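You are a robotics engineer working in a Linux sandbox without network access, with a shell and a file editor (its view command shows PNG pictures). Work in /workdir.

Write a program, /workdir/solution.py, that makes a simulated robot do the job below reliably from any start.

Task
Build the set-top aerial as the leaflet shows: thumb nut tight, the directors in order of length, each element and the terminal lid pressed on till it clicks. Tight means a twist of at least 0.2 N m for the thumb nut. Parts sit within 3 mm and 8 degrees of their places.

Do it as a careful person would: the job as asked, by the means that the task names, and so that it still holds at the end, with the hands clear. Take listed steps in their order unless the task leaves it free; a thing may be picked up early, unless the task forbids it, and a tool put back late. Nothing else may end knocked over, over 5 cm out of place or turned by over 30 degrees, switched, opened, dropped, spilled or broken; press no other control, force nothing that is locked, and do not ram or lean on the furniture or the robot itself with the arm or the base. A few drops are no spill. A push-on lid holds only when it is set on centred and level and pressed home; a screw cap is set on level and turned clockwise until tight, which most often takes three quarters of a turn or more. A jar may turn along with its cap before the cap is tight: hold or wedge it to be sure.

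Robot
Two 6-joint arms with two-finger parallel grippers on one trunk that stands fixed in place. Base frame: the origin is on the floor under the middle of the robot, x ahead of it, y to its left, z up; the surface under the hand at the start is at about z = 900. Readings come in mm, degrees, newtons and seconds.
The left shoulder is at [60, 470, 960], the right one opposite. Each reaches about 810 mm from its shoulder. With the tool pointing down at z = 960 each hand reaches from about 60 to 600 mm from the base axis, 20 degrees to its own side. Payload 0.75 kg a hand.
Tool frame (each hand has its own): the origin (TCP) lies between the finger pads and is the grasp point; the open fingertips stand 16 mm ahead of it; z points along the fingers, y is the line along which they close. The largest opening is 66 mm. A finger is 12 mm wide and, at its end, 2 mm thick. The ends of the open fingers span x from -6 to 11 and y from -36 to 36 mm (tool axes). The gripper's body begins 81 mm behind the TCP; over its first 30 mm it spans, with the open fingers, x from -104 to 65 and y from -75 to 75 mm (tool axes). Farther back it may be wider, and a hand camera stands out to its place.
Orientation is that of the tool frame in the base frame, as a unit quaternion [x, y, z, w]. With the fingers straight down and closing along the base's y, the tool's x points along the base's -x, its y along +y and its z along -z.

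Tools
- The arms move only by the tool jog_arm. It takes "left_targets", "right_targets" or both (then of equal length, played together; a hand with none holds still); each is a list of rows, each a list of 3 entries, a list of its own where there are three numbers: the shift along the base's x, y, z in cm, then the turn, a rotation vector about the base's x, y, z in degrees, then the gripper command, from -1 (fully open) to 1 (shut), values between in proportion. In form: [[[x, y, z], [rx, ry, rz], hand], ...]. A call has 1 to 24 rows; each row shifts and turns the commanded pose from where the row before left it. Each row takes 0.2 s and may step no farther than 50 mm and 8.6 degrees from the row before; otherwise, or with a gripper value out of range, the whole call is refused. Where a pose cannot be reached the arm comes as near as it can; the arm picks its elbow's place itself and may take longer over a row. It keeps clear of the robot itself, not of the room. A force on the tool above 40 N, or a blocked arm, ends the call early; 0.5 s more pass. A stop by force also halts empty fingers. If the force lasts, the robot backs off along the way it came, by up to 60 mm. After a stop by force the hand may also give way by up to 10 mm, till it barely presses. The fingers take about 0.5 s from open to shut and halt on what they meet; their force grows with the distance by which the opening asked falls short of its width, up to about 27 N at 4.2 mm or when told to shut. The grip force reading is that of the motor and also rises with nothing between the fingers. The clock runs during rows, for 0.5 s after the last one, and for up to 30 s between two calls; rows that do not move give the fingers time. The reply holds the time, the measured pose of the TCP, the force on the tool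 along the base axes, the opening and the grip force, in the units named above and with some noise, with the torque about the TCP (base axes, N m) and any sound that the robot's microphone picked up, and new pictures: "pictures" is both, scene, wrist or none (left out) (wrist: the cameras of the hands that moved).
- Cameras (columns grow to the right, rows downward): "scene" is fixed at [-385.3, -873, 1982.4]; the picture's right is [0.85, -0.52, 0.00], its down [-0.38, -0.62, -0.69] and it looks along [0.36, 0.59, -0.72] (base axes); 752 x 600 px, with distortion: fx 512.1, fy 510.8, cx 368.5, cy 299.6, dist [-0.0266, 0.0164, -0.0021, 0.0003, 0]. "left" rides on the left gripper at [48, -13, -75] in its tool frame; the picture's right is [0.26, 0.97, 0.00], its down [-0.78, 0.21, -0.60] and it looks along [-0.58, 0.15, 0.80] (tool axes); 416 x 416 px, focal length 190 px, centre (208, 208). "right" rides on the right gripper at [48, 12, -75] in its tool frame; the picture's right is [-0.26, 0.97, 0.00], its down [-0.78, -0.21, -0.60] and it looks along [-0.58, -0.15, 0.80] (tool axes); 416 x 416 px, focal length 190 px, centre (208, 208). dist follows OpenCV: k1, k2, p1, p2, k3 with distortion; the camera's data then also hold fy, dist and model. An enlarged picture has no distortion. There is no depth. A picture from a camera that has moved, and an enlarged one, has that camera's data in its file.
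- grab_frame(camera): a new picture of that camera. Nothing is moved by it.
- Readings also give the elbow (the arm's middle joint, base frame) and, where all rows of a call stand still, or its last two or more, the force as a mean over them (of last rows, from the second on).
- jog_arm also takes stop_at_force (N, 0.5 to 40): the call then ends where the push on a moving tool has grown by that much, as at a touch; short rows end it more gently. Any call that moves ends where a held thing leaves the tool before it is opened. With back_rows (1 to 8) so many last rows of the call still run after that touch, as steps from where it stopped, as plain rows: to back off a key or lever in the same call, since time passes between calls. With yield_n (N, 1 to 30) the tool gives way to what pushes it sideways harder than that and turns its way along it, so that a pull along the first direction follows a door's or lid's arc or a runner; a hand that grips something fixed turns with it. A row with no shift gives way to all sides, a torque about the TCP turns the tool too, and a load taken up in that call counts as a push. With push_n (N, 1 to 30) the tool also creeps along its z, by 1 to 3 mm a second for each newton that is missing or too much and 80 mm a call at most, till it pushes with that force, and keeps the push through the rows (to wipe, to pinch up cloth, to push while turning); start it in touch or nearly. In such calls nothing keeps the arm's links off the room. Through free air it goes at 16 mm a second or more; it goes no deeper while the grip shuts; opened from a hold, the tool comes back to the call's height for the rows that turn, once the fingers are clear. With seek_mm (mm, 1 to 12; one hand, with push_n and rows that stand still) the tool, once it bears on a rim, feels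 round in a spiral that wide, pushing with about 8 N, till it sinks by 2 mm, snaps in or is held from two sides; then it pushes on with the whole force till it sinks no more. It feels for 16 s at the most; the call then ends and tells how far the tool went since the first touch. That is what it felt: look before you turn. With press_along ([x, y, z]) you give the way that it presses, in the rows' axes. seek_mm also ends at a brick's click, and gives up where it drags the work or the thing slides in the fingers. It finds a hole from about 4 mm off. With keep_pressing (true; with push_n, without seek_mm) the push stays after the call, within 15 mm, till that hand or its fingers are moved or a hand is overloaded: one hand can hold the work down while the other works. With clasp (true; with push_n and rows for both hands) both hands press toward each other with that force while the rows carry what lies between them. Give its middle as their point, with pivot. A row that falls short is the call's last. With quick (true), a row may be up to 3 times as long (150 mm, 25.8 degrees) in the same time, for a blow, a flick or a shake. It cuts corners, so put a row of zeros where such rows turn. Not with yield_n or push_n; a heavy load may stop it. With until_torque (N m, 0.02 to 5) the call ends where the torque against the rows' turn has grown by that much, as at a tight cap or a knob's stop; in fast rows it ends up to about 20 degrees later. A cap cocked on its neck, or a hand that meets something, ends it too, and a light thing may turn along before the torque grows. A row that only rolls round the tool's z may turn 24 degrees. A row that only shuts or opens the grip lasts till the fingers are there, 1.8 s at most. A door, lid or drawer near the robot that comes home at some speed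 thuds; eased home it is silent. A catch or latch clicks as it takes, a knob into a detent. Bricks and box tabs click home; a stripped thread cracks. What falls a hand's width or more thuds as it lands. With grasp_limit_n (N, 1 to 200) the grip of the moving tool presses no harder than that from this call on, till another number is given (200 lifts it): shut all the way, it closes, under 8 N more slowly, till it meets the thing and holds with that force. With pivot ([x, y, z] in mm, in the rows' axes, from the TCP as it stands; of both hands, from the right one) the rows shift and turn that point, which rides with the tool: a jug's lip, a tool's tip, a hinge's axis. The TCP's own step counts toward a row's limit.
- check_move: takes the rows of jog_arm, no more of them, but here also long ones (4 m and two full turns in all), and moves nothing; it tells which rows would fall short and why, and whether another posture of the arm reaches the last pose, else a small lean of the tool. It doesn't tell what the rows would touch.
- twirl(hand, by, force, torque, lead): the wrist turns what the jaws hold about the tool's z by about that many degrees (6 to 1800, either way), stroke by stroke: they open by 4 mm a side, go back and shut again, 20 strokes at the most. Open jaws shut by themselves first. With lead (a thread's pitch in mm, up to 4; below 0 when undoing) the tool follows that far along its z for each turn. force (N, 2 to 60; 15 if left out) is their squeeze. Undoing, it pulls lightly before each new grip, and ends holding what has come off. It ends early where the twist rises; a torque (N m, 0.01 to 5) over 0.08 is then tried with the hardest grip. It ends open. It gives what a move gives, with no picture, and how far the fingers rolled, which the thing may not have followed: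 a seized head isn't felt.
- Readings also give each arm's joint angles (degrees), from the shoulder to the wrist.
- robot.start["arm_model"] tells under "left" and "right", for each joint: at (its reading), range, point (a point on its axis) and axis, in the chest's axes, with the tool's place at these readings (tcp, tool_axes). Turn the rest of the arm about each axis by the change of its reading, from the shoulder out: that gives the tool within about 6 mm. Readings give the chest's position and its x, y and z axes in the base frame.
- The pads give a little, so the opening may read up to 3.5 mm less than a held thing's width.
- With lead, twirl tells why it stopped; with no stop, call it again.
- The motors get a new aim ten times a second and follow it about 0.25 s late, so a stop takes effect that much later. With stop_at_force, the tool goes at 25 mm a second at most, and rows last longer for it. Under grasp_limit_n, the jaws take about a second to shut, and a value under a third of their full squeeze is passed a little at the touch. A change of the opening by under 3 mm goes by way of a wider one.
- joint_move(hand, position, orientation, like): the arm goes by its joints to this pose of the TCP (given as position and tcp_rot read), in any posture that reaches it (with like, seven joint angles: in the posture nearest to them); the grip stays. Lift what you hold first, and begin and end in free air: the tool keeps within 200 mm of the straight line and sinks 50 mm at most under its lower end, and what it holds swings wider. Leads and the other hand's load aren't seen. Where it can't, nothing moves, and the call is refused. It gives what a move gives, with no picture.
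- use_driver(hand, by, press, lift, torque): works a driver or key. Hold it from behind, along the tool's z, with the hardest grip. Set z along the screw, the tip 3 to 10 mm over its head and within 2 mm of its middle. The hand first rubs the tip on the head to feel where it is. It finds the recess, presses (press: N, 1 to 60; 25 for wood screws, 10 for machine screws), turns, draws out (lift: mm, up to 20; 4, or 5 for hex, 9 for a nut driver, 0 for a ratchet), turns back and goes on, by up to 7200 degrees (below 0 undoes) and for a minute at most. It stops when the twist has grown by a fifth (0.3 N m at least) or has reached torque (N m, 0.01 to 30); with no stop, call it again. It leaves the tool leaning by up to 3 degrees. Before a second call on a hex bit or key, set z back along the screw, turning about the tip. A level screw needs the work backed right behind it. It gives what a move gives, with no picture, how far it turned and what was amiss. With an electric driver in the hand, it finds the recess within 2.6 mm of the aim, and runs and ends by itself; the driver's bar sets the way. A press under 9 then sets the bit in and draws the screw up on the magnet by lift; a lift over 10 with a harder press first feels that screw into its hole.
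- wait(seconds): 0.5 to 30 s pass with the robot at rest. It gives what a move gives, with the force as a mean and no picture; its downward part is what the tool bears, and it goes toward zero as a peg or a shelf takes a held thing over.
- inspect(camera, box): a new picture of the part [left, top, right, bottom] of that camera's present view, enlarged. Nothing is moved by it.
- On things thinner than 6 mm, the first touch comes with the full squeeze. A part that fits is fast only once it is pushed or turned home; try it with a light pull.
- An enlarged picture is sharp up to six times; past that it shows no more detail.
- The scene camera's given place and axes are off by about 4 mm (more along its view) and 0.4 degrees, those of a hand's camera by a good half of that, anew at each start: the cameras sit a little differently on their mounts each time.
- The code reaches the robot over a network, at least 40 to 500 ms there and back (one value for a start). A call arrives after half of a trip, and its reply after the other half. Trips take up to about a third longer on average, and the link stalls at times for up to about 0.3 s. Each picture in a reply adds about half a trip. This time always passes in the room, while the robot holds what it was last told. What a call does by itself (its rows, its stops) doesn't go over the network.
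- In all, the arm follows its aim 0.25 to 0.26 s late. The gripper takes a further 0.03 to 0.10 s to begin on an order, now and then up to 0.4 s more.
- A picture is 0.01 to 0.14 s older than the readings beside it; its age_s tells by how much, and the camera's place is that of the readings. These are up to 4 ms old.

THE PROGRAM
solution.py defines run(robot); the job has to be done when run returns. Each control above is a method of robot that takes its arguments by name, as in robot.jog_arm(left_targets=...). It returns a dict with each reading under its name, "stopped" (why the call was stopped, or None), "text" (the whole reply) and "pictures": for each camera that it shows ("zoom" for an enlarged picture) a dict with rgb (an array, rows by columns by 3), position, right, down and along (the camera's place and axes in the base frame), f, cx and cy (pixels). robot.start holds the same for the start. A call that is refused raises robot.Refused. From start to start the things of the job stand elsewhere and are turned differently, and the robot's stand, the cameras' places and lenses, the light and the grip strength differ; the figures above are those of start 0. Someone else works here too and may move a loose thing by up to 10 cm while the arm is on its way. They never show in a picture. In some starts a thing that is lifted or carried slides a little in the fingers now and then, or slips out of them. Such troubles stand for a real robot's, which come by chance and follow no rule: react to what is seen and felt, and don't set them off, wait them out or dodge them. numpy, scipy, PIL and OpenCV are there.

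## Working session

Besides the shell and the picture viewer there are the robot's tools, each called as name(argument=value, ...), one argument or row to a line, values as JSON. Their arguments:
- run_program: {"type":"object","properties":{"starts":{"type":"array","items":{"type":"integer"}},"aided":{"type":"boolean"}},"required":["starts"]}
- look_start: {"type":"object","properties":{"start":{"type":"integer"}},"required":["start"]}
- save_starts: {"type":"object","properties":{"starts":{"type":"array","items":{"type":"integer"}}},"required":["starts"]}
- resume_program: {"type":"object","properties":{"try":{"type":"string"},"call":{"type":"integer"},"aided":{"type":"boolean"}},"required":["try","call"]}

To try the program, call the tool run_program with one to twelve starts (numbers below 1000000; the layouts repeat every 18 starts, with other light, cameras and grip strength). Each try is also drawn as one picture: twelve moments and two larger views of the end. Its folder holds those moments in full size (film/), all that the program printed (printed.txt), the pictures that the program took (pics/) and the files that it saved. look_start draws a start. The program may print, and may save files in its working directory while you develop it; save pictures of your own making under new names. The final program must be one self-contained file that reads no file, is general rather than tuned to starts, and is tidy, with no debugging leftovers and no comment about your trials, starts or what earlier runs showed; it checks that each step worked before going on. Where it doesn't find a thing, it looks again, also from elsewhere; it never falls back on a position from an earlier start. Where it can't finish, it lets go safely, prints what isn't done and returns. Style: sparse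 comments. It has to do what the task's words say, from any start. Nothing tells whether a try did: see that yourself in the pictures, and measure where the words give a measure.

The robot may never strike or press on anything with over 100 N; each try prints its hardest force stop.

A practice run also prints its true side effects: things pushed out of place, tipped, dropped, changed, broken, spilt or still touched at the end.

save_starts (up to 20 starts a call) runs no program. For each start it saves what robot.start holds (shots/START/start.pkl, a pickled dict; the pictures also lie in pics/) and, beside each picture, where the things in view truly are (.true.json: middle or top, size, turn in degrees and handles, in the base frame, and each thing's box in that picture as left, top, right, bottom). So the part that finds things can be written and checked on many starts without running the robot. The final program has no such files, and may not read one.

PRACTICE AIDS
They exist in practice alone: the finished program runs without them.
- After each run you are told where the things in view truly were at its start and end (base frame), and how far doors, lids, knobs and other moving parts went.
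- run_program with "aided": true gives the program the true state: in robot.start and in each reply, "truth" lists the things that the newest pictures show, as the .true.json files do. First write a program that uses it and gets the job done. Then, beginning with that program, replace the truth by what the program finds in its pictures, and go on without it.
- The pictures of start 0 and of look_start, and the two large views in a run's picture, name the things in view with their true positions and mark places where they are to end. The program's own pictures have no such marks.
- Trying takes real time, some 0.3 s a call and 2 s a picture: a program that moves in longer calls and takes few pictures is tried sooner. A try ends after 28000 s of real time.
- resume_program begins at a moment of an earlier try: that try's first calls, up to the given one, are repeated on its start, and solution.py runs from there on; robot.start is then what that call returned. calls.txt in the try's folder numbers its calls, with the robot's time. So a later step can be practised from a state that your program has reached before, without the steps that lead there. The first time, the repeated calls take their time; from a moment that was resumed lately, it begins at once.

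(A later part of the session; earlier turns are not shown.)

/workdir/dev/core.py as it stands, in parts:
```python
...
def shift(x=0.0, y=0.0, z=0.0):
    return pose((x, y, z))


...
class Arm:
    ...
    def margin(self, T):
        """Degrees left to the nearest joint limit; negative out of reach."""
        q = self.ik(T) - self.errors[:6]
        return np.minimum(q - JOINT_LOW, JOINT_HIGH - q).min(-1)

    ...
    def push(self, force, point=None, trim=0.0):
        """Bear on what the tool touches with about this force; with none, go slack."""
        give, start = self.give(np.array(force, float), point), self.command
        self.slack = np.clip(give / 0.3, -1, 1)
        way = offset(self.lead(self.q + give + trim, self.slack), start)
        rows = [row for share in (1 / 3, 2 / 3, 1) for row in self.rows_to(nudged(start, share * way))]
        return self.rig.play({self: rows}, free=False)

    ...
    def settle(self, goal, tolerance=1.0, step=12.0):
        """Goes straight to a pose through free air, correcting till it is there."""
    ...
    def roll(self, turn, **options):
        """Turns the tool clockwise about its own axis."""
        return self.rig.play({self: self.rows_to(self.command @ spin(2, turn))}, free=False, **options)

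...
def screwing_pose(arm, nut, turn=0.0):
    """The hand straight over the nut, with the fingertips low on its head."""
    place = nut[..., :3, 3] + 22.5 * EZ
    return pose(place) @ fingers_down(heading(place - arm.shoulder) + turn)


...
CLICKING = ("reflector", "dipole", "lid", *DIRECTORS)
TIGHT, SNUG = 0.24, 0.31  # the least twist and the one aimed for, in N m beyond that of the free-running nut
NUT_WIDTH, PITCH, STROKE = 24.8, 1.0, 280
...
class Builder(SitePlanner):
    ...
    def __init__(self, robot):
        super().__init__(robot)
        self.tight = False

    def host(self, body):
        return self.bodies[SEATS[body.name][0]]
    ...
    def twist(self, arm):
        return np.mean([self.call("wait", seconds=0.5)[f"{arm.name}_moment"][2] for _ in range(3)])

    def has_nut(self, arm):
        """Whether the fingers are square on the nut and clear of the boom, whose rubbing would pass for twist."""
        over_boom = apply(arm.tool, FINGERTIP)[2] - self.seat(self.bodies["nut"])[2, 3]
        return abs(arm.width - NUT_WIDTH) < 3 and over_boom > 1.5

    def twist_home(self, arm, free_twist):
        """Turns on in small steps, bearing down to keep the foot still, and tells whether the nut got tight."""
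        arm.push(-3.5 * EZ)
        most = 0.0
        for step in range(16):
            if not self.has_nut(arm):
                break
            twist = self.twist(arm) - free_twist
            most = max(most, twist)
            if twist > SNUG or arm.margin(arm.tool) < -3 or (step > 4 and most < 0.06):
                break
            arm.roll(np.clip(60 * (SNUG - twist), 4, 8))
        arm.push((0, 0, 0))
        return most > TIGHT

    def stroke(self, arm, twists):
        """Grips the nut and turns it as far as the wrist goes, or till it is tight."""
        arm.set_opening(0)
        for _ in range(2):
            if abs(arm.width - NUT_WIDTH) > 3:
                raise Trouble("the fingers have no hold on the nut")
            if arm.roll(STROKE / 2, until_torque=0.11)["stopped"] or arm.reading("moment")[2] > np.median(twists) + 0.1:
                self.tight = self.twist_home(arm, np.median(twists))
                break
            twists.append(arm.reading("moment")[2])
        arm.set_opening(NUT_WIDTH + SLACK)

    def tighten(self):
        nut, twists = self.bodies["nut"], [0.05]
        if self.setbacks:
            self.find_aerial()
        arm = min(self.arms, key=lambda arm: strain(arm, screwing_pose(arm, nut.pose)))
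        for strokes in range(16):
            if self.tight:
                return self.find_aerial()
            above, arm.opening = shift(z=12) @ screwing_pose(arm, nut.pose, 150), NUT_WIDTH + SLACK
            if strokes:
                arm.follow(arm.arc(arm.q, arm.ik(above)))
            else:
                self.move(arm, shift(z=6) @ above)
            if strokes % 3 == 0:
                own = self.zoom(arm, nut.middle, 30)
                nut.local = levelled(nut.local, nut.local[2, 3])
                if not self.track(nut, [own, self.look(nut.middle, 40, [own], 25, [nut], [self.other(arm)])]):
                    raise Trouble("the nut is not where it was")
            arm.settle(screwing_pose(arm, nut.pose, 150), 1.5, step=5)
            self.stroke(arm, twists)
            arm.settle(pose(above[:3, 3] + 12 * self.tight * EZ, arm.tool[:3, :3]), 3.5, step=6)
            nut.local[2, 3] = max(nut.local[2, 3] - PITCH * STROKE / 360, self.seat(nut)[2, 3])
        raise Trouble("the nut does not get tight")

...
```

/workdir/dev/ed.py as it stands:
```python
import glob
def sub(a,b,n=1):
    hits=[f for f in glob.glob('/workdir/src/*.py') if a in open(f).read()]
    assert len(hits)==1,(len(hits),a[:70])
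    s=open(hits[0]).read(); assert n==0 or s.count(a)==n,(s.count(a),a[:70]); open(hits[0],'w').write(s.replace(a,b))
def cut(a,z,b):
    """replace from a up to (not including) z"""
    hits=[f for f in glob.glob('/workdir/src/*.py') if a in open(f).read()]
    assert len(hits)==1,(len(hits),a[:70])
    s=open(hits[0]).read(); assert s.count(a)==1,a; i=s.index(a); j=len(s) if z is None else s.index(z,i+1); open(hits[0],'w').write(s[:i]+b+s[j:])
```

```bash
cd /workdir && sed -n '455,560p;715,790p' runs/034_start1800/log.txt | grep -v "wait" | cut -c1-170
```

```text
#284 jog_  R [398.7 -102.2 1045.5] F[4.5 4.1 0.6] w23.2/21.8 {'until_torque': 0.11}  
#285 jog_  R [398.4 -101.7 1045.3] F[2.2 2.3 0.0] w23.2/22.0 {'until_torque': 0.11}  
#286 jog_  R [398.5 -101.8 1045.5] F[4.8 5.4 1.0] w41.3/0.0   
#287 jog_  R [397.8 -100.3 1058.9] F[-7.4 -8.1 -5.4] w41.3/0.2   
#288 jog_  R [397.4 -98.8 1059.2] F[-5.4 -7.4 -4.5] w41.3/0.0   
#289 jog_  R [400.2 -99.2 1059.3] F[-0.6 0.1 0.8] w41.3/0.1   
#290 jog_  R [400.3 -98.7 1059.1] F[0.7 0.6 1.7] w41.3/0.0   
#291 jog_  R [398.1 -99.8 1045.7] F[9.3 9.7 4.3] w41.3/0.0   
#292 jog_  R [397.2 -101.2 1045.6] F[8.9 10.2 3.3] w24.5/21.7   
#293 jog_  R [397.2 -101.7 1047.2] F[2.2 2.7 0.4] w22.9/21.8 {'until_torque': 0.11}  
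#294 jog_  R [397.8 -102.4 1046.8] F[4.9 4.5 2.2] w22.9/21.9 {'until_torque': 0.11} stopped in row 17 (right hand): the torque grew by the amount asked; the commanded pos
>  twist_home right 0.04
#295 jog_  R [398.2 -101.9 1044.8] F[-4.2 -5.1 10.2] w22.9/21.9   
<   twist right -> -0.01  
#299 jog_  R [398.0 -101.5 1044.2] F[2.6 2.2 15.4] w23.4/22.3   
<   twist right -> 0.25  
#303 jog_  R [397.9 -101.6 1044.1] F[0.5 -1.0 12.0] w23.4/22.4   
<   twist right -> 0.25  
#307 jog_  R [397.7 -101.1 1043.2] F[1.5 1.5 11.8] w24.4/22.4   
<   twist right -> 0.21  
#311 jog_  R [397.5 -100.9 1041.8] F[-2.7 -2.8 6.8] w24.8/21.4   
<   twist right -> 0.19  
#315 jog_  R [397.9 -99.5 1040.3] F[5.3 6.1 14.6] w23.8/22.1   
<   twist right -> 0.15  
#319 jog_  R [399.0 -99.0 1040.2] F[4.6 4.4 10.6] w22.5/22.2   
<   twist right -> 0.13  
#323 jog_  R [399.8 -98.3 1040.4] F[4.4 5.2 10.8] w22.6/22.0   
<   twist right -> 0.20  
#327 jog_  R [400.3 -97.8 1040.4] F[-1.7 -2.5 0.7] w22.6/22.7   
<  twist_home right 0.04 -> False  
#328 jog_  R [400.3 -97.6 1040.1] F[-0.5 0.0 1.0] w40.5/0.0   
#329 jog_  R [399.4 -98.5 1049.7] F[-7.3 -7.7 -4.4] w40.5/0.0   
#330 jog_  R [398.9 -100.4 1058.3] F[2.0 1.1 -3.7] w40.5/0.0   
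#331 jog_  R [397.4 -100.9 1062.8] F[-0.5 -0.4 -0.4] w40.5/0.1   
#332 jog_  R [397.4 -101.9 1056.2] F[1.6 1.7 1.2] w40.5/0.1   
#333 jog_  R [396.7 -101.6 1053.6] F[-1.1 -1.6 -1.9] w40.5/0.1   
#334 jog_  R [398.8 -99.1 1049.4] F[9.0 9.4 4.7] w40.5/0.1   
#335 jog_  R [399.2 -101.0 1041.7] F[0.5 2.9 3.1] w40.5/0.1   
#336 jog_  R [399.1 -101.2 1048.1] F[-6.7 -7.6 -5.2] w40.5/0.0   
#337 jog_  R [399.1 -101.0 1048.1] F[-4.5 -5.6 -0.1] w23.5/21.7   
#338 jog_  R [400.2 -101.2 1048.1] F[3.4 4.0 2.2] w23.4/21.8 {'until_torque': 0.11} stopped in row 4 (right hand): the torque grew by the amount asked; the commanded pose
>  twist_home right 0.04
#339 jog_  R [400.1 -101.9 1047.8] F[6.2 7.0 11.4] w23.4/21.5   
<   twist right -> -0.01  
#343 jog_  R [400.1 -102.5 1047.5] F[0.4 -1.0 2.9] w23.5/22.9   
<   twist right -> 0.19  
#347 jog_  R [402.2 -104.4 1047.1] F[0.4 -1.6 4.4] w20.2/22.4   
#348 jog_  R [402.0 -104.9 1047.3] F[-2.8 -3.5 -6.9] w20.1/21.8   
<  twist_home right 0.04 -> False  
#349 jog_  R [402.2 -104.7 1046.7] F[8.6 8.2 3.0] w41.0/0.0   
#350 jog_  R [396.8 -100.9 1058.8] F[-6.7 -8.2 -5.1] w41.0/0.0   
#351 jog_  R [399.4 -100.4 1058.6] F[-2.4 -2.6 0.0] w41.0/0.1   
#352 insp right    
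#353 insp left    
<  track nut [v352 v353] -> True (400.3 -103.8 1023.5 y74 t0.7) s0.69 [true d[0.4 0.3 0.5] y-106 t1.0] 
#354 jog_  R [398.1 -99.7 1045.8] F[9.3 10.0 3.3] w41.0/0.2   
#355 jog_  R [398.4 -100.2 1045.8] F[7.5 8.3 1.5] w24.0/21.9   
#356 jog_  R [397.3 -101.9 1046.4] F[-7.1 -7.2 -0.1] w23.4/22.0 {'until_torque': 0.11} stopped in row 4 (right hand): the torque grew by the amount asked; the commanded p
>  twist_home right 0.04
#357 jog_  R [399.0 -101.2 1042.0] F[-4.6 -5.5 9.4] w23.2/21.9   
<   twist right -> 0.01  
#361 jog_  R [399.8 -101.4 1041.3] F[3.1 0.3 10.5] w23.7/21.7   
<   twist right -> 0.14  
#365 jog_  R [400.7 -101.8 1038.8] F[-4.8 -7.0 5.1] w24.2/21.6   
#366 jog_  R [401.0 -101.6 1038.8] F[-6.7 -6.3 0.4] w24.1/21.5   
<  twist_home right 0.04 -> False  
#367 jog_  R [401.4 -101.3 1038.4] F[3.3 4.1 3.4] w41.7/0.1   
#368 jog_  R [400.8 -98.7 1047.4] F[-6.7 -7.8 -4.9] w41.0/0.0   
#369 jog_  R [398.1 -98.9 1057.9] F[0.0 1.4 -2.5] w41.0/0.1   
#370 jog_  R [399.2 -100.9 1057.2] F[5.5 6.7 1.0] w41.0/0.0   
#486 insp left    
<  track nut [v483 v486] -> True (400.3 -104.9 1023.8 y70 t0.4) s0.67 [true d[1.3 0.2 0.8] y-110 t1.0] 
#487 jog_  R [398.1 -100.7 1045.6] F[9.5 9.6 3.7] w40.9/0.0   
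#488 jog_  R [398.2 -100.9 1045.7] F[2.3 1.8 0.1] w24.9/22.2   
#489 jog_  R [398.3 -102.0 1046.2] F[-4.8 -5.2 -0.8] w23.2/22.1 {'until_torque': 0.11} stopped in row 4 (right hand): the torque grew by the amount asked; the commanded p
>  twist_home right 0.05
#490 jog_  R [400.3 -101.5 1042.7] F[-5.5 -5.4 8.2] w23.5/21.8   
<   twist right -> 0.00  
#494 jog_  R [401.0 -101.4 1040.2] F[-6.0 -7.1 5.9] w23.5/22.0   
<   twist right -> 0.20  
#498 jog_  R [402.4 -102.2 1039.7] F[-1.5 -2.3 6.1] w22.9/21.9   
<   twist right -> 0.15  
#502 jog_  R [409.4 -107.0 1037.7] F[1.8 -1.1 5.1] w15.0/21.7   
#503 jog_  R [409.9 -107.2 1037.6] F[-2.7 -3.0 2.9] w14.7/21.9   
<  twist_home right 0.05 -> False  
#504 jog_  R [410.1 -107.5 1037.8] F[1.4 1.2 0.5] w40.6/0.0   
#505 jog_  R [400.7 -102.2 1055.2] F[-5.6 -7.7 -3.2] w40.6/0.0   
#506 jog_  R [397.9 -99.6 1049.4] F[9.3 10.3 4.9] w40.6/0.0   
#507 jog_  R [398.1 -101.1 1044.0] F[8.6 9.7 4.2] w40.6/0.0   
#508 jog_  R [397.9 -101.3 1043.9] F[8.0 9.6 3.1] w24.7/22.0   
#509 jog_  R [397.2 -102.0 1045.9] F[3.7 4.0 1.7] w23.6/22.3 {'until_torque': 0.11} stopped in row 5 (right hand): the torque grew by the amount asked; the commanded pose
>  twist_home right 0.05
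#510 jog_  R [398.5 -101.3 1043.6] F[-4.4 -5.6 9.9] w23.6/21.8   
<   twist right -> 0.02  
#514 jog_  R [398.4 -101.4 1040.7] F[-3.4 -6.0 6.5] w24.2/21.7   
<   twist right -> 0.16  
#518 jog_  R [399.6 -102.0 1039.8] F[-4.4 -6.6 5.9] w24.3/21.8   
<   twist right -> 0.20  
#522 jog_  R [400.9 -103.0 1039.9] F[5.8 3.1 16.2] w24.0/21.8   
<   twist right -> 0.18  
#526 jog_  R [402.2 -105.1 1039.6] F[-4.4 -7.0 5.7] w22.6/22.0   
<   twist right -> 0.07  
#530 jog_  R [403.2 -105.7 1039.8] F[5.1 1.7 14.7] w22.6/22.8   
<   twist right -> 0.17  
#534 jog_  R [403.7 -106.0 1039.8] F[3.6 -1.4 11.8] w22.2/21.6   
<   twist right -> 0.34  
#538 jog_  R [403.9 -106.5 1039.8] F[3.2 -2.7 12.4] w22.2/21.4   
<   twist right -> 0.37  
#542 jog_  R [404.1 -107.2 1039.8] F[-3.2 -4.3 2.3] w22.1/21.7   
<  twist_home right 0.05 -> True  
#543 jog_  R [404.5 -106.8 1038.6] F[6.1 5.5 4.0] w41.3/0.2   
#544 jog_  R [399.2 -98.9 1060.6] F[-7.3 -9.2 -5.8] w41.3/0.1   
#545 jog_  R [398.3 -101.3 1069.4] F[4.3 5.0 0.4] w41.3/0.0   
```

```bash
cd /workdir && grep -n "tighten\|twist_home" runs/034_start212/log.txt | head -40; awk '/> +twist_home/{f=1} f' runs/034_start212/log.txt | grep -v wait | head -90 | cut -c1-150
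```

```text
955:== tighten call 523 time 1157 real 1942 cpu 313
956:>persist tighten
957:> tighten 
1044:>  twist_home right 0.05
1062:<  twist_home right 0.05 -> False  
1072:>  twist_home right 0.05
1115:<  twist_home right 0.05 -> False  
1126:>  twist_home right 0.05
1144:<  twist_home right 0.05 -> False  
1154:>  twist_home right 0.05
1157:<  twist_home right 0.05 -> False  
1167:>  twist_home right 0.05
1190:<  twist_home right 0.05 -> False  
1202:>  twist_home right 0.05
1210:<  twist_home right 0.05 -> False  
1218:>  twist_home right 0.05
1236:<  twist_home right 0.05 -> False  
1244:>  twist_home right 0.05
1277:<  twist_home right 0.05 -> False  
1288:>  twist_home right 0.05
1301:<  twist_home right 0.05 -> False  
1305:! tighten  :: the nut does not get tight
1310:> tighten 
1342:>  twist_home right 0.05
1355:<  twist_home right 0.05 -> False  
1363:>  twist_home right 0.05
1376:<  twist_home right 0.05 -> False  
1383:>  twist_home right 0.05
1401:<  twist_home right 0.05 -> False  
1413:>  twist_home right 0.05
1431:<  twist_home right 0.05 -> False  
1439:>  twist_home right 0.05
1447:<  twist_home right 0.05 -> False  
1455:>  twist_home right 0.05
1463:<  twist_home right 0.05 -> False  
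1476:>  twist_home right 0.05
1489:<  twist_home right 0.05 -> False  
1496:>  twist_home right 0.05
1504:<  twist_home right 0.05 -> False  
1512:>  twist_home right 0.05
>  twist_home right 0.05
#607 jog_  R [436.7 -133.9 1047.2] F[3.9 3.4 10.8] w23.2/22.3   
<   twist right -> 0.03  
#611 jog_  R [435.9 -134.0 1046.5] F[6.7 4.6 13.5] w23.3/21.7   
<   twist right -> 0.18  
#615 jog_  R [435.4 -133.7 1046.4] F[1.6 0.8 6.7] w23.6/22.6   
<   twist right -> 0.18  
#619 jog_  R [434.5 -130.8 1046.2] F[0.5 2.7 3.3] w19.0/21.6   
#620 jog_  R [435.1 -129.7 1046.3] F[10.3 9.3 6.6] w18.5/21.6   
<  twist_home right 0.05 -> False  
#621 jog_  R [434.8 -130.1 1046.4] F[2.3 1.4 -0.9] w40.4/0.1   
#622 jog_  R [436.0 -135.5 1054.7] F[1.2 0.8 -2.8] w40.4/0.1   
#623 jog_  R [436.0 -136.4 1060.3] F[-3.2 -1.9 -0.1] w40.4/0.1   
#624 jog_  R [438.8 -136.7 1056.8] F[5.8 5.5 4.3] w40.4/0.1   
#625 jog_  R [438.3 -136.8 1054.6] F[-4.0 -3.3 -5.7] w40.4/0.1   
#626 jog_  R [434.3 -135.9 1053.3] F[10.4 9.6 4.1] w40.4/0.1   
#627 jog_  R [436.9 -136.2 1044.9] F[2.3 1.0 2.8] w40.4/0.1   
#628 jog_  R [436.8 -136.2 1044.6] F[1.5 1.3 6.6] w23.2/22.1   
#629 jog_  R [437.0 -136.8 1044.6] F[-2.1 -1.8 -1.2] w23.3/22.3 {'until_torque': 0.11} stopped in row 3 (right hand): the torque grew by the amount as
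>  twist_home right 0.05
#630 jog_  R [437.1 -136.8 1044.5] F[3.7 3.2 6.4] w23.2/22.4   
<   twist right -> -0.01  
#634 jog_  R [436.2 -137.4 1044.3] F[-5.9 -6.5 -2.1] w23.3/21.7   
<   twist right -> 0.22  
#638 jog_  R [436.7 -137.6 1044.3] F[-0.6 -2.4 0.1] w23.7/22.1   
<   twist right -> 0.25  
#642 jog_  R [437.9 -138.1 1044.1] F[0.6 -0.9 2.2] w24.2/21.8   
<   twist right -> 0.20  
#646 jog_  R [438.9 -138.5 1044.4] F[-5.0 -6.9 -3.4] w23.7/21.8   
<   twist right -> 0.28  
#650 jog_  R [439.4 -138.8 1044.4] F[8.7 3.9 7.7] w23.8/22.1   
<   twist right -> 0.25  
#654 jog_  R [440.3 -140.4 1044.3] F[2.0 -2.0 3.6] w22.2/21.9   
<   twist right -> 0.17  
#658 jog_  R [441.1 -141.4 1044.6] F[0.5 -3.1 1.8] w22.1/22.2   
<   twist right -> 0.18  
#662 jog_  R [441.2 -142.4 1044.4] F[-2.8 -5.2 -0.1] w21.1/22.2   
#663 jog_  R [440.8 -142.5 1044.6] F[-3.9 -3.8 -10.4] w21.2/22.2   
<  twist_home right 0.05 -> False  
#664 jog_  R [440.2 -142.7 1048.8] F[-4.0 -3.3 -4.4] w41.4/0.1   
#665 jog_  R [434.3 -134.2 1062.9] F[-9.2 -8.0 -4.8] w41.4/0.1   
#666 jog_  R [437.7 -136.4 1058.1] F[0.1 0.9 3.2] w41.4/0.1   
#667 jog_  R [437.5 -136.8 1055.6] F[9.7 8.1 3.4] w41.4/0.0   
#668 insp right    
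#669 insp left    
<  track nut [v668 v669] -> True (441.0 -136.8 1024.5 y83 t1.4) s0.63 [true d[5.1 4.3 1.5] y-162 t1.0] 
#670 jog_  R [436.3 -136.0 1045.4] F[11.0 10.3 4.5] w41.4/0.1   
#671 jog_  R [436.1 -136.1 1045.5] F[9.0 8.1 3.2] w24.7/21.7   
#672 jog_  R [437.6 -137.2 1045.6] F[0.9 0.6 0.1] w23.8/22.0 {'until_torque': 0.11} stopped in row 4 (right hand): the torque grew by the amount asked
>  twist_home right 0.05
#673 jog_  R [439.3 -137.5 1043.7] F[0.0 0.4 13.0] w23.7/22.1   
<   twist right -> 0.03  
#677 jog_  R [439.6 -137.5 1041.4] F[0.9 -0.4 11.3] w23.8/22.3   
<   twist right -> 0.17  
#681 jog_  R [440.8 -138.3 1040.3] F[2.7 -0.7 12.1] w23.0/22.4   
<   twist right -> 0.18  
#685 jog_  R [444.3 -142.3 1038.6] F[3.7 -0.2 10.4] w17.2/22.1   
#686 jog_  R [445.6 -143.1 1038.4] F[3.4 1.8 8.8] w17.2/22.0   
<  twist_home right 0.05 -> False  
#687 jog_  R [445.5 -143.1 1038.3] F[1.9 -0.1 4.0] w40.9/0.1   
#688 jog_  R [439.0 -136.0 1047.7] F[-9.1 -8.3 -4.6] w40.9/0.0   
#689 jog_  R [434.5 -135.6 1058.0] F[1.2 0.0 -4.2] w40.9/0.0   
#690 jog_  R [436.7 -135.4 1059.5] F[9.1 8.3 4.3] w40.9/0.1   
#691 jog_  R [437.1 -135.3 1041.1] F[11.0 10.3 3.8] w40.9/0.1   
#692 jog_  R [435.0 -137.4 1042.5] F[0.2 1.0 -2.7] w40.9/0.1   
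#693 jog_  R [438.0 -135.7 1049.8] F[6.9 7.8 2.2] w40.9/0.1   
#694 jog_  R [437.6 -135.7 1050.6] F[0.1 -0.4 0.1] w23.8/22.5   
#695 jog_  R [445.9 -143.8 1051.4] F[3.5 0.0 3.3] w0.0/11.5 {'until_torque': 0.11} stopped in row 4 (right hand): the torque grew by the amount asked;
>  twist_home right 0.05
#696 jog_  R [448.0 -145.8 1046.2] F[-2.0 -6.4 11.1] w0.0/11.9   
#697 jog_  R [448.0 -146.0 1045.9] F[-5.8 -8.5 3.3] w0.0/11.9   
<  twist_home right 0.05 -> False  
#698 jog_  R [442.4 -137.6 1042.4] F[0.9 1.6 2.7] w41.3/0.1   
#699 jog_  R [429.2 -130.2 1051.3] F[-4.4 -4.3 -5.1] w41.3/0.1   
#700 jog_  R [435.3 -135.2 1058.2] F[-2.7 -2.1 -3.0] w41.3/0.2   
#701 jog_  R [438.2 -136.7 1051.0] F[9.2 8.6 4.6] w41.3/0.1   
#702 jog_  R [435.3 -135.7 1041.2] F[9.9 9.1 4.0] w41.3/0.0   
#703 jog_  R [434.5 -136.3 1043.6] F[-2.0 -0.9 -4.5] w41.3/0.1   
#704 jog_  R [437.0 -136.6 1047.6] F[-5.5 -3.8 -3.9] w41.3/0.1   
#705 jog_  R [437.7 -136.4 1047.6] F[0.5 2.1 0.6] w24.9/22.1   
#706 jog_  R [438.0 -136.8 1048.4] F[-5.7 -5.3 0.6] w23.2/22.1 {'until_torque': 0.11} stopped in row 3 (right hand): the torque grew by the amount ask
>  twist_home right 0.05
#707 jog_  R [438.2 -137.4 1047.7] F[4.3 2.7 15.5] w23.2/22.2   
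<   twist right -> 0.03  
#711 jog_  R [437.7 -137.6 1046.6] F[-2.5 -2.8 7.8] w23.5/22.6   
<   twist right -> 0.20  
#715 jog_  R [438.3 -138.0 1045.7] F[1.7 0.3 8.7] w24.3/22.1   
<   twist right -> 0.21  
#719 jog_  R [439.2 -140.0 1044.6] F[-5.3 -5.4 4.4] w22.3/21.8   
<   twist right -> 0.06  
```

```bash
cd /workdir/dev && python - <<'E'
from ed import *
sub('''TIGHT, SNUG = 0.24, 0.31  #''','''TIGHT, SNUG = 0.2, 0.31  #''')
sub('''        self.tight = False

''','''        self.felt = [0.0]  # the twists measured on the nut

    @property
    def tight(self):
        return max(self.felt) > TIGHT + 0.04 or sum(twist > TIGHT for twist in self.felt) >= 4

''')
cut('''    def twist_home''','''    def stroke''','''    def twist_home(self, arm, free_twist):
        """Turns on in small steps, measuring each, and bears down to keep the foot still."""
        arm.push(-3.5 * EZ)
        for step in range(16):
            if not self.has_nut(arm):
                break
            self.felt.append(self.twist(arm) - free_twist)
            if self.felt[-1] > SNUG or arm.margin(arm.tool) < -3 or (step > 4 and max(self.felt[-5:]) < 0.06):
                break
            arm.roll(np.clip(60 * (SNUG - self.felt[-1]), 4, 8))
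        arm.push((0, 0, 0))

''')
sub('self.tight = self.twist_home(arm, np.median(twists))','self.twist_home(arm, np.median(twists))')
sub('''            if strokes % 3 == 0:
''','''            nearly_tight = max(self.felt[-5:]) > 0.12  # then the nut goes to the middle of the pads, which hold best
            if strokes % 3 == 0 or nearly_tight:
''')
sub('''arm.settle(screwing_pose(arm, nut.pose, 150), 1.5, step=5)''','''arm.settle(screwing_pose(arm, nut.pose, 150) @ shift(-FINGERTIP[0] * nearly_tight), 1.5, step=5)''')
E
cd ..; f=runs/034_start201/log.txt; awk '/DROP orange/{f=1} /GAVE UP/{f=0} f' $f | grep -v "^#" | cut -c1-190 | head -50
```

```text
DROP orange 12 24
!  carry orange <(2, 4, 4)> :: the orange slipped out of the fingers
! insert orange :: the orange slipped out of the fingers
PRINT Trying again: the orange slipped out of the fingers.
> withdraw 
> find_aerial 
>  review foot
<   track foot [v687 v689] -> True (429.6 -144.9 899.7 y74 t0.0) s0.58 [true d[ 1.6 -1.9  0.7] y-106 t0.0] 
<  review foot -> True  
>  review mast
<   track mast [v690 v691] -> True (429.1 -144.5 913.0 y74 t1.3) s0.60 [true d[ 0.6 -2.8  0.5] y74 t1.0] 
<  review mast -> True  
>  review boom
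<   track boom [v693 v695] -> True (440.7 -98.9 1009.8 y74 t1.3) s0.63 [true d[ 0.6 -2.   0.8] y75 t1.0] 
<  review boom -> True  
< find_aerial  ->   5s
> locate orange
>  examine orange []
<  examine orange [] -> False (477.5 4.5 1163.6 y161 t56.8) s0.74 [true d[-11.2  10.9 253. ] y105 t78.0] 4s
>  examine orange [v697 v700 v702 v704 v707] 0.10
<  examine orange [v697 v700 v702 v704 v707] 0.10 -> True (487.4 -7.0 911.5 y109 t75.2) s0.51 [true d[ 2.1 -3.7  0.2] y105 t78.0] 
< locate orange ->   12s
> fetch orange <(2, 360)>
! fetch orange <(2, 360)> :: no grasp serves for the orange
> move_aside orange [foot mast boom nut reflector] <(2, 360)>
>  fetch orange <(2, 360)>
!  fetch orange <(2, 360)> :: no grasp serves for the orange
! move_aside orange [foot mast boom nut reflector] <(2, 360)> :: no grasp serves for the orange
PRINT Trying again: no grasp serves for the orange.
> withdraw 
> find_aerial 
>  review foot
<   track foot [v716 v718] -> True (429.4 -144.9 899.4 y74 t0.0) s0.56 [true d[ 1.4 -1.9  0.4] y-106 t0.0] 
<  review foot -> True  
>  review mast
<   track mast [v719 v721] -> True (429.1 -144.3 912.7 y74 t1.4) s0.60 [true d[ 0.8 -2.7  0.2] y74 t1.0] 
<  review mast -> True  
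>  review boom
<   track boom [v723 v725] -> True (441.2 -98.9 1009.0 y74 t1.4) s0.58 [true d[ 1.1 -2.1 -0. ] y75 t1.0] 
<  review boom -> True  
< find_aerial  ->   4s
> locate orange
>  examine orange []
<  examine orange [] -> True (487.2 -6.8 911.4 y107 t77.8) s0.64 [true d[ 2.  -3.6 -0.1] y105 t78.0] 
> fetch orange <(2, 360)>
! fetch orange <(2, 360)> :: no grasp serves for the orange
> move_aside orange [foot mast boom nut reflector] <(2, 360)>
>  fetch orange <(2, 360)>
!  fetch orange <(2, 360)> :: no grasp serves for the orange
! move_aside orange [foot mast boom nut reflector] <(2, 360)> :: no grasp serves for the orange
```

```bash
cd /workdir; f=runs/034_start202/log.txt; awk '/DROP orange/{f=1} /GAVE UP/{f=0} f' $f | grep -v "insp\|rest" | cut -c1-170 | sed -n '20,110p'
```

```text
<  review mast -> True  
>  review boom
#753 jog_  L [283.7 122.1 1257.8] F[1.3 -0.7 -3.7] w16.1/0.1   
#755 jog_  R [255.3 -287.9 1265.5] F[-2.3 0.0 -4.5] w32.8/0.1   
<   track boom [v754 v756] -> True (412.6 -74.3 1008.4 y69 t1.4) s0.58 [true d[-4.4 -0.5 -0.6] y69 t1.0] 
<  review boom -> True  
< find_aerial  ->   4s
> locate orange
>  examine orange []
#757 jog_  L [356.6 213.7 1237.7] F[-2.8 2.3 -5.8] w16.1/0.0   
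#759 jog_  R [430.2 -17.0 1154.8] F[-3.5 -3.6 -1.0] w32.8/0.0   
<  examine orange [] -> True (459.6 226.2 914.7 y57 t14.1) s0.49 [true d[-2.3  5.6 -2.8] y-79 t81.0] 3s
< locate orange ->   3s
> fetch orange <(2, 360)>
>  grip left orange (0.0 6.4 18.0 y90 t130.0) 18
#761 jog_  L [429.4 220.7 963.1] F[0.6 -1.2 2.0] w33.9/0.1   
>   close_on left orange (0.0 6.4 18.0 y90 t130.0) 18
#763 jog_  L [436.7 216.2 953.6] F[-4.6 3.4 0.8] w33.9/0.0   
#764 jog_  L [451.2 210.7 938.5] F[-3.4 3.9 1.5] w33.9/0.1   
#765 jog_  L [452.4 209.9 939.5] F[-3.8 2.2 1.1] w22.2/32.7   
#766 jog_  L [452.1 209.6 939.4] F[-3.8 1.7 -0.1] w37.9/0.0   
#767 jog_  L [431.6 217.2 965.2] F[5.1 -4.7 -1.9] w37.9/0.1   
!   close_on left orange (0.0 6.4 18.0 y90 t130.0) 18 :: the fingers missed the orange
!  grip left orange (0.0 6.4 18.0 y90 t130.0) 18 :: the fingers missed the orange
! fetch orange <(2, 360)> :: the fingers missed the orange
PRINT Trying again: the fingers missed the orange.
> withdraw 
> find_aerial 
>  review foot
#768 jog_  L [316.1 52.0 1166.2] F[0.7 -0.7 -3.5] w37.9/0.0   
#770 jog_  R [292.1 -335.3 1145.9] F[3.3 -0.5 3.2] w32.8/0.0   
<   track foot [v769 v771] -> True (394.5 -119.6 899.4 y69 t0.0) s0.39 [true d[-5.5 -0.6  0.4] y-111 t0.0] 
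<  review foot -> True  
>  review mast
#773 jog_  R [290.6 -270.4 1144.9] F[0.7 0.6 -1.6] w32.8/0.2   
<   track mast [v772 v774] -> True (396.1 -118.4 913.6 y68 t1.2) s0.60 [true d[-4.2  0.4  1. ] y69 t1.0] 
<  review mast -> True  
>  review boom
#775 jog_  L [413.1 205.0 1209.0] F[-6.8 0.8 -5.0] w37.9/0.1   
#777 jog_  R [255.3 -260.6 1220.9] F[0.2 -1.6 -4.6] w32.8/0.0   
<   track boom [v776 v778] -> True (412.4 -74.5 1009.4 y69 t1.3) s0.59 [true d[-4.7 -0.7  0.4] y69 t1.0] 
<  review boom -> True  
< find_aerial  ->   4s
> locate orange
>  examine orange []
#779 jog_  L [491.5 363.1 1052.9] F[-0.9 -0.8 1.3] w37.9/0.0   
#781 jog_  R [382.9 66.6 1038.2] F[-5.4 -6.5 -2.3] w32.8/0.1   
<  examine orange [] -> True (463.1 227.7 913.5 y56 t13.2) s0.52 [true d[-2.9  4.2 -4.1] y-70 t84.0] 
> fetch orange <(2, 360)>
>  grip left orange (8.1 40.8 15.1 y104 t131.6) 5
#783 jog_  L [443.9 270.7 957.2] F[4.1 -0.3 1.7] w21.2/0.1   
>   close_on left orange (8.1 40.8 15.1 y104 t131.6) 5
#785 jog_  L [443.1 263.0 953.1] F[0.9 -0.3 2.4] w21.2/0.0   
#786 jog_  L [441.7 263.0 947.8] F[1.8 0.1 2.2] w21.2/0.1   
#787 jog_  L [441.6 252.2 932.0] F[1.1 0.7 2.5] w21.2/0.0   
#788 jog_  L [438.5 252.7 929.6] F[-4.0 0.7 0.1] w21.2/0.6   
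#789 jog_  L [441.4 251.8 931.7] F[0.1 0.1 -3.0] w21.2/0.1   
#790 jog_  L [442.5 250.8 934.3] F[2.1 0.1 0.3] w4.5/33.5   
<  grip left orange (8.1 40.8 15.1 y104 t131.6) 5 ->  (464.7 227.4 915.7 y56 t12.4) s0.52 [true d[-1.3  4.8 -3.4] y-38 t89.0] 
#791 jog_  L [442.4 249.8 962.1] F[-0.7 -0.7 -5.1] w4.5/33.1   
>  hand_over orange <(360,)>
<   meeting orange <(360,)> -> [(306.7 29.9 1031.9 y116 t136.7) 22]  
#792 jog_  R [282.9 -366.4 1190.9] F[4.0 1.4 4.1] w32.8/0.0   
#793 jog_  R [277.5 -373.1 1190.4] F[2.3 2.8 4.2] w32.8/0.0   
#794 jog_  L [311.1 21.3 1032.8] F[0.1 0.0 2.8] w4.5/32.8   
#796 jog_  R [252.1 -111.7 1185.1] F[0.3 0.0 3.0] w32.8/0.0   
<   feel orange [v795 v797] ->  (315.0 -10.1 1025.4 y20 t23.3) s0.35 [true d[ 1.1  1.3 -3.4] y139 t81.0] 
#798 jog_  R [315.8 -37.3 1070.2] F[-3.6 -3.7 -1.7] w34.0/0.1   
<   feel orange [v799 v800] ->  (314.4 -7.3 1022.4 y20 t23.1) s0.30 [true d[ 0.5  4.1 -5.3] y139 t81.0] 
>   close_on right orange (0.0 -6.4 18.0 y-90 t130.0) 18
#801 jog_  R [312.2 -23.9 1056.4] F[-1.9 -4.8 -0.3] w34.0/0.1   
#802 jog_  R [314.1 -12.7 1039.0] F[-0.4 -0.8 1.3] w34.0/0.0   
#803 jog_  R [313.9 -11.6 1040.3] F[-2.4 -4.1 -0.2] w34.0/0.1   
#804 jog_  R [313.5 -11.1 1040.4] F[-3.2 -4.0 0.3] w22.7/32.4   
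#805 jog_  R [313.3 -10.0 1041.2] F[0.8 1.1 1.3] w38.7/0.0   
#806 jog_  R [311.9 -32.3 1068.0] F[4.5 5.8 2.1] w38.7/0.1   
!   close_on right orange (0.0 -6.4 18.0 y-90 t130.0) 18 :: the fingers missed the orange
!  hand_over orange <(360,)> :: the fingers missed the orange
! fetch orange <(2, 360)> :: the fingers missed the orange
PRINT Trying again: the fingers missed the orange.
> withdraw 
> find_aerial 
>  review foot
#807 jog_  R [248.4 -126.4 1205.8] F[0.0 0.2 -3.5] w38.7/0.0   
#809 jog_  R [353.8 -265.2 1206.0] F[4.1 3.5 4.0] w38.7/0.1   
#810 jog_  R [358.7 -416.6 1060.0] F[5.2 -3.2 0.0] w38.7/0.0   
<   track foot [v808 v811] -> True (396.3 -118.9 899.1 y69 t0.0) s0.49 [true d[-3.7  0.1  0.1] y-111 t0.0] 
<  review foot -> True  
>  review mast
#812 jog_  R [172.3 -269.7 1132.9] F[-0.1 1.3 -2.9] w38.7/0.1   
#813 jog_  R [236.8 -171.2 1180.8] F[-1.5 -4.2 -2.9] w38.7/0.1   
```

```bash
cd /workdir; f=runs/034_start202/log.txt; awk '/DROP orange/{f=1} /GAVE UP/{f=0} f' $f | grep "orange" | grep "^<\|PRINT" | cut -c1-170 | head -50; echo; f=runs/034_start209/log.txt; awk '/fit_part_red/{f=1} /GAVE UP/{f=0} f' $f | grep "red" | grep "^<\|PRINT" | cut -c1-170 | head -70
```

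```text
PRINT Trying again: the orange slipped out of the fingers.
<  examine orange [] -> True (459.6 226.2 914.7 y57 t14.1) s0.49 [true d[-2.3  5.6 -2.8] y-79 t81.0] 3s
< locate orange ->   3s
PRINT Trying again: the fingers missed the orange.
<  examine orange [] -> True (463.1 227.7 913.5 y56 t13.2) s0.52 [true d[-2.9  4.2 -4.1] y-70 t84.0] 
<  grip left orange (8.1 40.8 15.1 y104 t131.6) 5 ->  (464.7 227.4 915.7 y56 t12.4) s0.52 [true d[-1.3  4.8 -3.4] y-38 t89.0] 
<   meeting orange <(360,)> -> [(306.7 29.9 1031.9 y116 t136.7) 22]  
<   feel orange [v795 v797] ->  (315.0 -10.1 1025.4 y20 t23.3) s0.35 [true d[ 1.1  1.3 -3.4] y139 t81.0] 
<   feel orange [v799 v800] ->  (314.4 -7.3 1022.4 y20 t23.1) s0.30 [true d[ 0.5  4.1 -5.3] y139 t81.0] 
PRINT Trying again: the fingers missed the orange.
<   meeting orange <(360,)> -> [(339.7 29.8 1025.0 y99 t146.8) 19]  
<   feel orange [v823 v825] ->  (342.7 -8.3 1015.1 y11 t33.2) s0.34 [true d[ 1.4  2.1 -2.8] y154 t70.0] 
<   feel orange [v828 v829] ->  (344.5 -10.5 1015.1 y11 t32.8) s0.40 [true d[ 2.3 -0.1 -3.3] y154 t70.0] 
PRINT Trying again: the fingers missed the orange.
<  carry orange <(200, 4, 4)> -> 183  
<  feel orange [v836] ->  (376.9 253.7 938.1 y42 t6.9) s0.43 [true d[ -0.9  -4.5 -10.9] y53 t102.0] 
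< put_down orange <(200, 4, 4)> ->  (373.2 261.1 915.8 y48 t0.1) s0.43 [true d[ 1.2 -2.9 -1.7] y-171 t82.0] 
<  examine orange [] -> True (368.8 266.3 913.5 y-126 t11.5) s0.56 [true d[-3.3  2.8 -4. ] y-171 t82.0] 2s
< locate orange ->   2s
<  grip left orange (-7.8 76.7 14.8 y-90 t135.0) 5 ->  (368.7 265.9 913.1 y-126 t11.5) s0.56 [true d[-3.3  3.4 -4.4] y-170 t83.0] 
<   meeting orange <(360,)> -> [(381.4 34.1 1039.2 y-155 t143.4) 17]  
<   feel orange [v865 v867] ->  (316.8 -4.8 1028.2 y-65 t7.7) s0.33 [true d[-6.   5.  -2.8] y-62 t66.0] 
<   feel orange [v870 v871] ->  (315.2 -6.1 1028.7 y-65 t7.7) s0.45 [true d[-7.6  3.6 -4.4] y-63 t67.0] 
PRINT Trying again: the fingers missed the orange.
<   meeting orange <(360,)> -> [(397.3 140.5 1017.5 y-175 t167.9) 19]  
<   feel orange [v891 v893] ->  (319.8 137.2 1008.5 y-91 t35.0) s0.32 [true d[-5.8  4.8 -1. ] y-80 t38.0] 
<   feel orange [v896 v897] ->  (320.5 137.0 1008.5 y-91 t35.1) s0.37 [true d[-6.1  4.6 -1.4] y-80 t38.0] 
PRINT Trying again: the fingers missed the orange.
<  carry orange <(200, 4, 4)> -> 191  
<  feel orange [v907] ->  (344.4 286.2 946.9 y67 t4.3) s0.45 [true d[-8.7 -9.7  1.4] y70 t69.0] 
< put_down orange <(200, 4, 4)> ->  (345.9 296.8 917.2 y73 t0.7) s0.45 [true d[-9.2 -7.2  1.2] y162 t90.0] 
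<  examine orange [] -> True (349.0 300.9 911.1 y-104 t23.3) s0.66 [true d[-6.6 -3.9 -5.1] y162 t90.0] 2s
< locate orange ->   2s
<  grip left orange (0.0 48.9 14.2 y-90 t145.0) 5 ->  (348.4 301.3 911.4 y-104 t23.4) s0.66 [true d[-6.2 -2.5 -5.3] y171 t91.0] 
<   meeting orange <(360,)> -> [(363.0 105.6 1058.1 y-101 t147.2) 19]  
<   feel orange [v936 v938] ->  (350.1 58.6 1041.4 y-14 t6.9) s0.41 [true d[-1.8 -1.7 -4.1] y179 t73.0] 
<   feel orange [v940 v941] ->  (350.1 58.3 1043.7 y-13 t5.9) s0.47 [true d[-1.8 -2.  -1.8] y179 t73.0] 
PRINT Trying again: the fingers missed the orange.
<   meeting orange <(360,)> -> [(340.2 133.1 1017.0 y-104 t150.1) 18]  
<   feel orange [v964 v966] ->  (337.1 86.5 996.4 y-8 t12.9) s0.35 [true d[-0.3  0.2 -2.7] y-164 t67.0] 
<   feel orange [v968 v969] ->  (336.3 85.4 996.5 y-8 t12.9) s0.38 [true d[-1.2 -0.9 -2.6] y-164 t67.0] 
PRINT Stopped: the fingers missed the orange. Not done: orange, yellow, green, blue, purple, white.
<  carry orange <(200, 4, 4)> -> 11  
<  feel orange [v977] ->  (325.6 14.9 929.7 y-14 t0.8) s0.45 [true d[-2.4 -4.2 -6.3] y174 t77.0] 
< put_down orange <(200, 4, 4)> ->  (326.6 16.4 907.5 y-14 t0.2) s0.45 [true d[ 0.6 -5.6  1. ] y-106 t90.0] 

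<  examine red [] -> True (484.8 550.0 905.7 y-100 t0.9) s0.43 [true d[ 6.8 -2.1 -0.8] y78 t90.0] 
<  grip left red (0.0 81.2 18.0 y-90 t180.0) 5 ->  (484.7 552.4 904.1 y-99 t0.9) s0.43 [true d[ 6.8  0.3 -2.4] y79 t90.0] 
<   meeting red <(360,)> -> [(374.1 20.0 1066.3 y-102 t148.6) 21]  
<   feel red [v1054 v1056] ->  (360.8 -74.3 1085.1 y-3 t30.0) s0.46 [true d[ -4.  -16.4   4.7] y131 t112.0] 
<   feel red [v1059 v1060] ->  (361.8 -65.6 1082.3 y-3 t31.9) s0.36 [true d[-3.  -7.6  3.9] y131 t112.0] 
<  hand_over red <(360,)> -> 21  3s
< fetch red <(2, 360)> -> 21  3s
<  carry red <(2, 4, 4)> -> 1  
<    feel red [v1071 v1074] ->  (336.3 -118.5 1033.3 y85 t0.5) s0.25 [true d[ 2.3 -1.5 -6.2] y171 t90.0] 
<   watch red 1 -> True (336.3 -118.4 1033.3 y84 t0.5) s0.26 [true d[ 2.3 -1.4 -6.2] y171 t90.0] 
<    feel red [v1076 v1077 v1080] ->  (330.4 -118.2 1039.8 y87 t2.6) s0.27 [true d[ 2.3 -0.2 -2.7] y-171 t89.0] 
<   watch red 2 -> False (330.3 -118.0 1039.6 y87 t2.6) s0.25 [true d[ 2.2  0.  -2.9] y-171 t89.0] 3s
<   carry red <(2, 4, 4)> -> 0  
<    feel red [v1083 v1085] ->  (331.8 -119.0 1045.5 y86 t1.8) s0.26 [true d[ 2.7 -1.  -4. ] y-121 t89.0] 
<   watch red 1 -> False (331.7 -118.5 1045.7 y86 t1.8) s0.25 [true d[ 2.6 -0.6 -3.8] y-121 t89.0] 
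<   carry red <(2, 4, 4)> -> 0  
<    feel red [v1088 v1089] ->  (329.2 -116.4 1047.2 y85 t1.6) s0.27 [true d[ 3.1  0.5 -3.8] y-97 t89.0] 
<   watch red 1 -> True (329.1 -116.1 1047.3 y85 t1.6) s0.28 [true d[ 3.1  0.8 -3.7] y-97 t89.0] 
<    feel red [v1091 v1092 v1095] ->  (330.6 -118.3 1032.4 y85 t1.8) s0.28 [true d[ 2.6 -0.4 -6.1] y-65 t89.0] 
<   watch red 2 -> True (330.6 -118.3 1032.4 y85 t1.8) s0.28 [true d[ 2.5 -0.3 -6.1] y-65 t89.0] 3s
<  line_up red 0 -> (315.4 -118.1 1046.4 y-8 t135.7)  11s
<  lower red (315.4 -118.1 1046.4 y-8 t135.7) -> True (329.8 -117.7 1022.8 y86 t1.4) s0.28 [true d[ 1.8 -0.8 -6.2] y-41 t89.0] 
<  press red 10 -> False (320.4 -116.5 1016.2 y86 t5.0) s0.28 [true d[  0.4   1.2 -11.8] y-172 t84.0] 
<   feel red [v1109 v1112 v1114] ->  (320.6 -117.2 1022.9 y85 t5.6) s0.26 [true d[ 1.5 -0.4 -4.6] y-171 t84.0] 
<  watch red -> False (320.8 -117.0 1022.8 y85 t5.6) s0.24 [true d[ 1.7 -0.2 -4.7] y-171 t84.0] 2s
<    feel red [v1116 v1118] ->  (332.6 -118.3 1044.1 y84 t4.2) s0.25 [true d[ 2.4 -0.4 -4.9] y178 t87.0] 
<   watch red 1 -> False (332.7 -117.6 1044.0 y84 t4.0) s0.24 [true d[ 2.5  0.4 -5. ] y178 t87.0] 
<   carry red <(2, 4, 4)> -> 0  
<    feel red [v1121 v1122] ->  (332.6 -116.3 1047.0 y85 t2.6) s0.27 [true d[ 2.5  0.7 -5.5] y180 t88.0] 
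<   watch red 1 -> True (332.5 -116.1 1047.0 y84 t2.5) s0.29 [true d[ 2.4  0.8 -5.5] y180 t88.0] 
<    feel red [v1124 v1125 v1130] ->  (334.6 -119.9 1036.8 y86 t16.7) s0.30 [true d[ 3.9  0.1 -5.8] y-176 t88.0] 3s
<   watch red 2 -> True (334.7 -119.2 1037.0 y86 t16.5) s0.28 [true d[ 4.   0.7 -5.6] y-176 t88.0] 4s
<   carry red <(2, 4, 4)> -> 0  
<    feel red [v1133 v1134] ->  (332.2 -117.8 1047.8 y86 t1.4) s0.29 [true d[ 2.3  0.2 -5.7] y-31 t89.0] 
<   watch red 1 -> True (332.2 -117.6 1047.8 y86 t1.4) s0.30 [true d[ 2.2  0.4 -5.7] y-31 t89.0] 3s
<    feel red [v1136 v1137 v1142] ->  (332.9 -117.7 1032.8 y86 t1.1) s0.30 [true d[ 1.  -0.7 -6.2] y-22 t89.0] 2s
<   watch red 2 -> True (333.1 -117.5 1032.8 y86 t1.2) s0.28 [true d[ 1.1 -0.5 -6.2] y-22 t89.0] 4s
<  line_up red 1 -> (321.8 -118.8 1046.9 y-5 t160.2)  15s
<  lower red (321.8 -118.8 1046.9 y-5 t160.2) -> True (333.5 -117.7 1022.4 y85 t1.7) s0.28 [true d[ 1.5 -0.8 -6.1] y-43 t88.0] 
<  press red 10 -> False (330.1 -118.1 1021.9 y85 t3.1) s0.28 [true d[ 1.1 -0.2 -6.6] y-75 t87.0] 
<   feel red [v1155 v1156 v1159] ->  (330.7 -118.9 1022.3 y86 t3.0) s0.28 [true d[ 1.6 -1.  -6.2] y-75 t87.0] 2s
<  watch red -> True (330.9 -118.8 1022.6 y86 t2.9) s0.27 [true d[ 1.8 -0.9 -5.9] y-75 t87.0] 4s
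< insert red ->  (330.9 -118.8 1022.6 y86 t2.9) s0.27 [true d[ 2.8 -0.9 -5.9] y-98 t89.0] 33s
<  track red [v1163 v1165] -> True (330.9 -116.7 1023.9 y83 t2.3) s0.51 [true d[ 2.9  1.4 -4.6] y-98 t89.0] 
< review red -> True  2s
PRINT Trying again: the fingers missed the red.
<  track red [v1190 v1192] -> True (331.1 -114.2 1024.2 y82 t3.0) s0.47 [true d[ 4.1  0.9 -4.3] y-98 t89.0] 
< review red -> True  2s
PRINT Trying again: the fingers missed the red.
<  track red [v1217 v1218] -> True (328.3 -113.8 1023.6 y83 t1.1) s0.49 [true d[ 1.2  1.1 -4.9] y-98 t89.0] 
< review red -> True  2s
PRINT Trying again: the fingers missed the red.
<  track red [v1245 v1247] -> True (329.3 -113.8 1023.5 y83 t6.3) s0.53 [true d[ 3.3  1.4 -5.5] y-107 t89.0] 
< review red -> True  2s
PRINT Trying again: the fingers missed the red.
<  track red [v1269 v1271] -> True (330.1 -112.6 1023.5 y83 t6.3) s0.47 [true d[ 4.1  0.6 -5.5] y-106 t89.0] 
< review red -> True  2s
PRINT Trying again: the fingers missed the red.
<  track red [v1297 v1299] -> True (331.3 -112.1 1023.4 y84 t5.0) s0.44 [true d[ 5.3  1.7 -5.6] y-104 t89.0] 
< review red -> True  2s
PRINT Trying again: the fingers missed the red.
<  track red [v1321 v1322] -> True (331.5 -115.9 1023.9 y85 t6.6) s0.44 [true d[ 3.6  0.4 -4.6] y-80 t89.0] 
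< review red -> True  2s
PRINT Trying again: the fingers missed the red.
<  track red [v1347 v1349] -> True (332.2 -114.0 1024.3 y85 t2.8) s0.44 [true d[ 4.2  1.2 -4.7] y-84 t89.0] 
< review red -> True  2s
```

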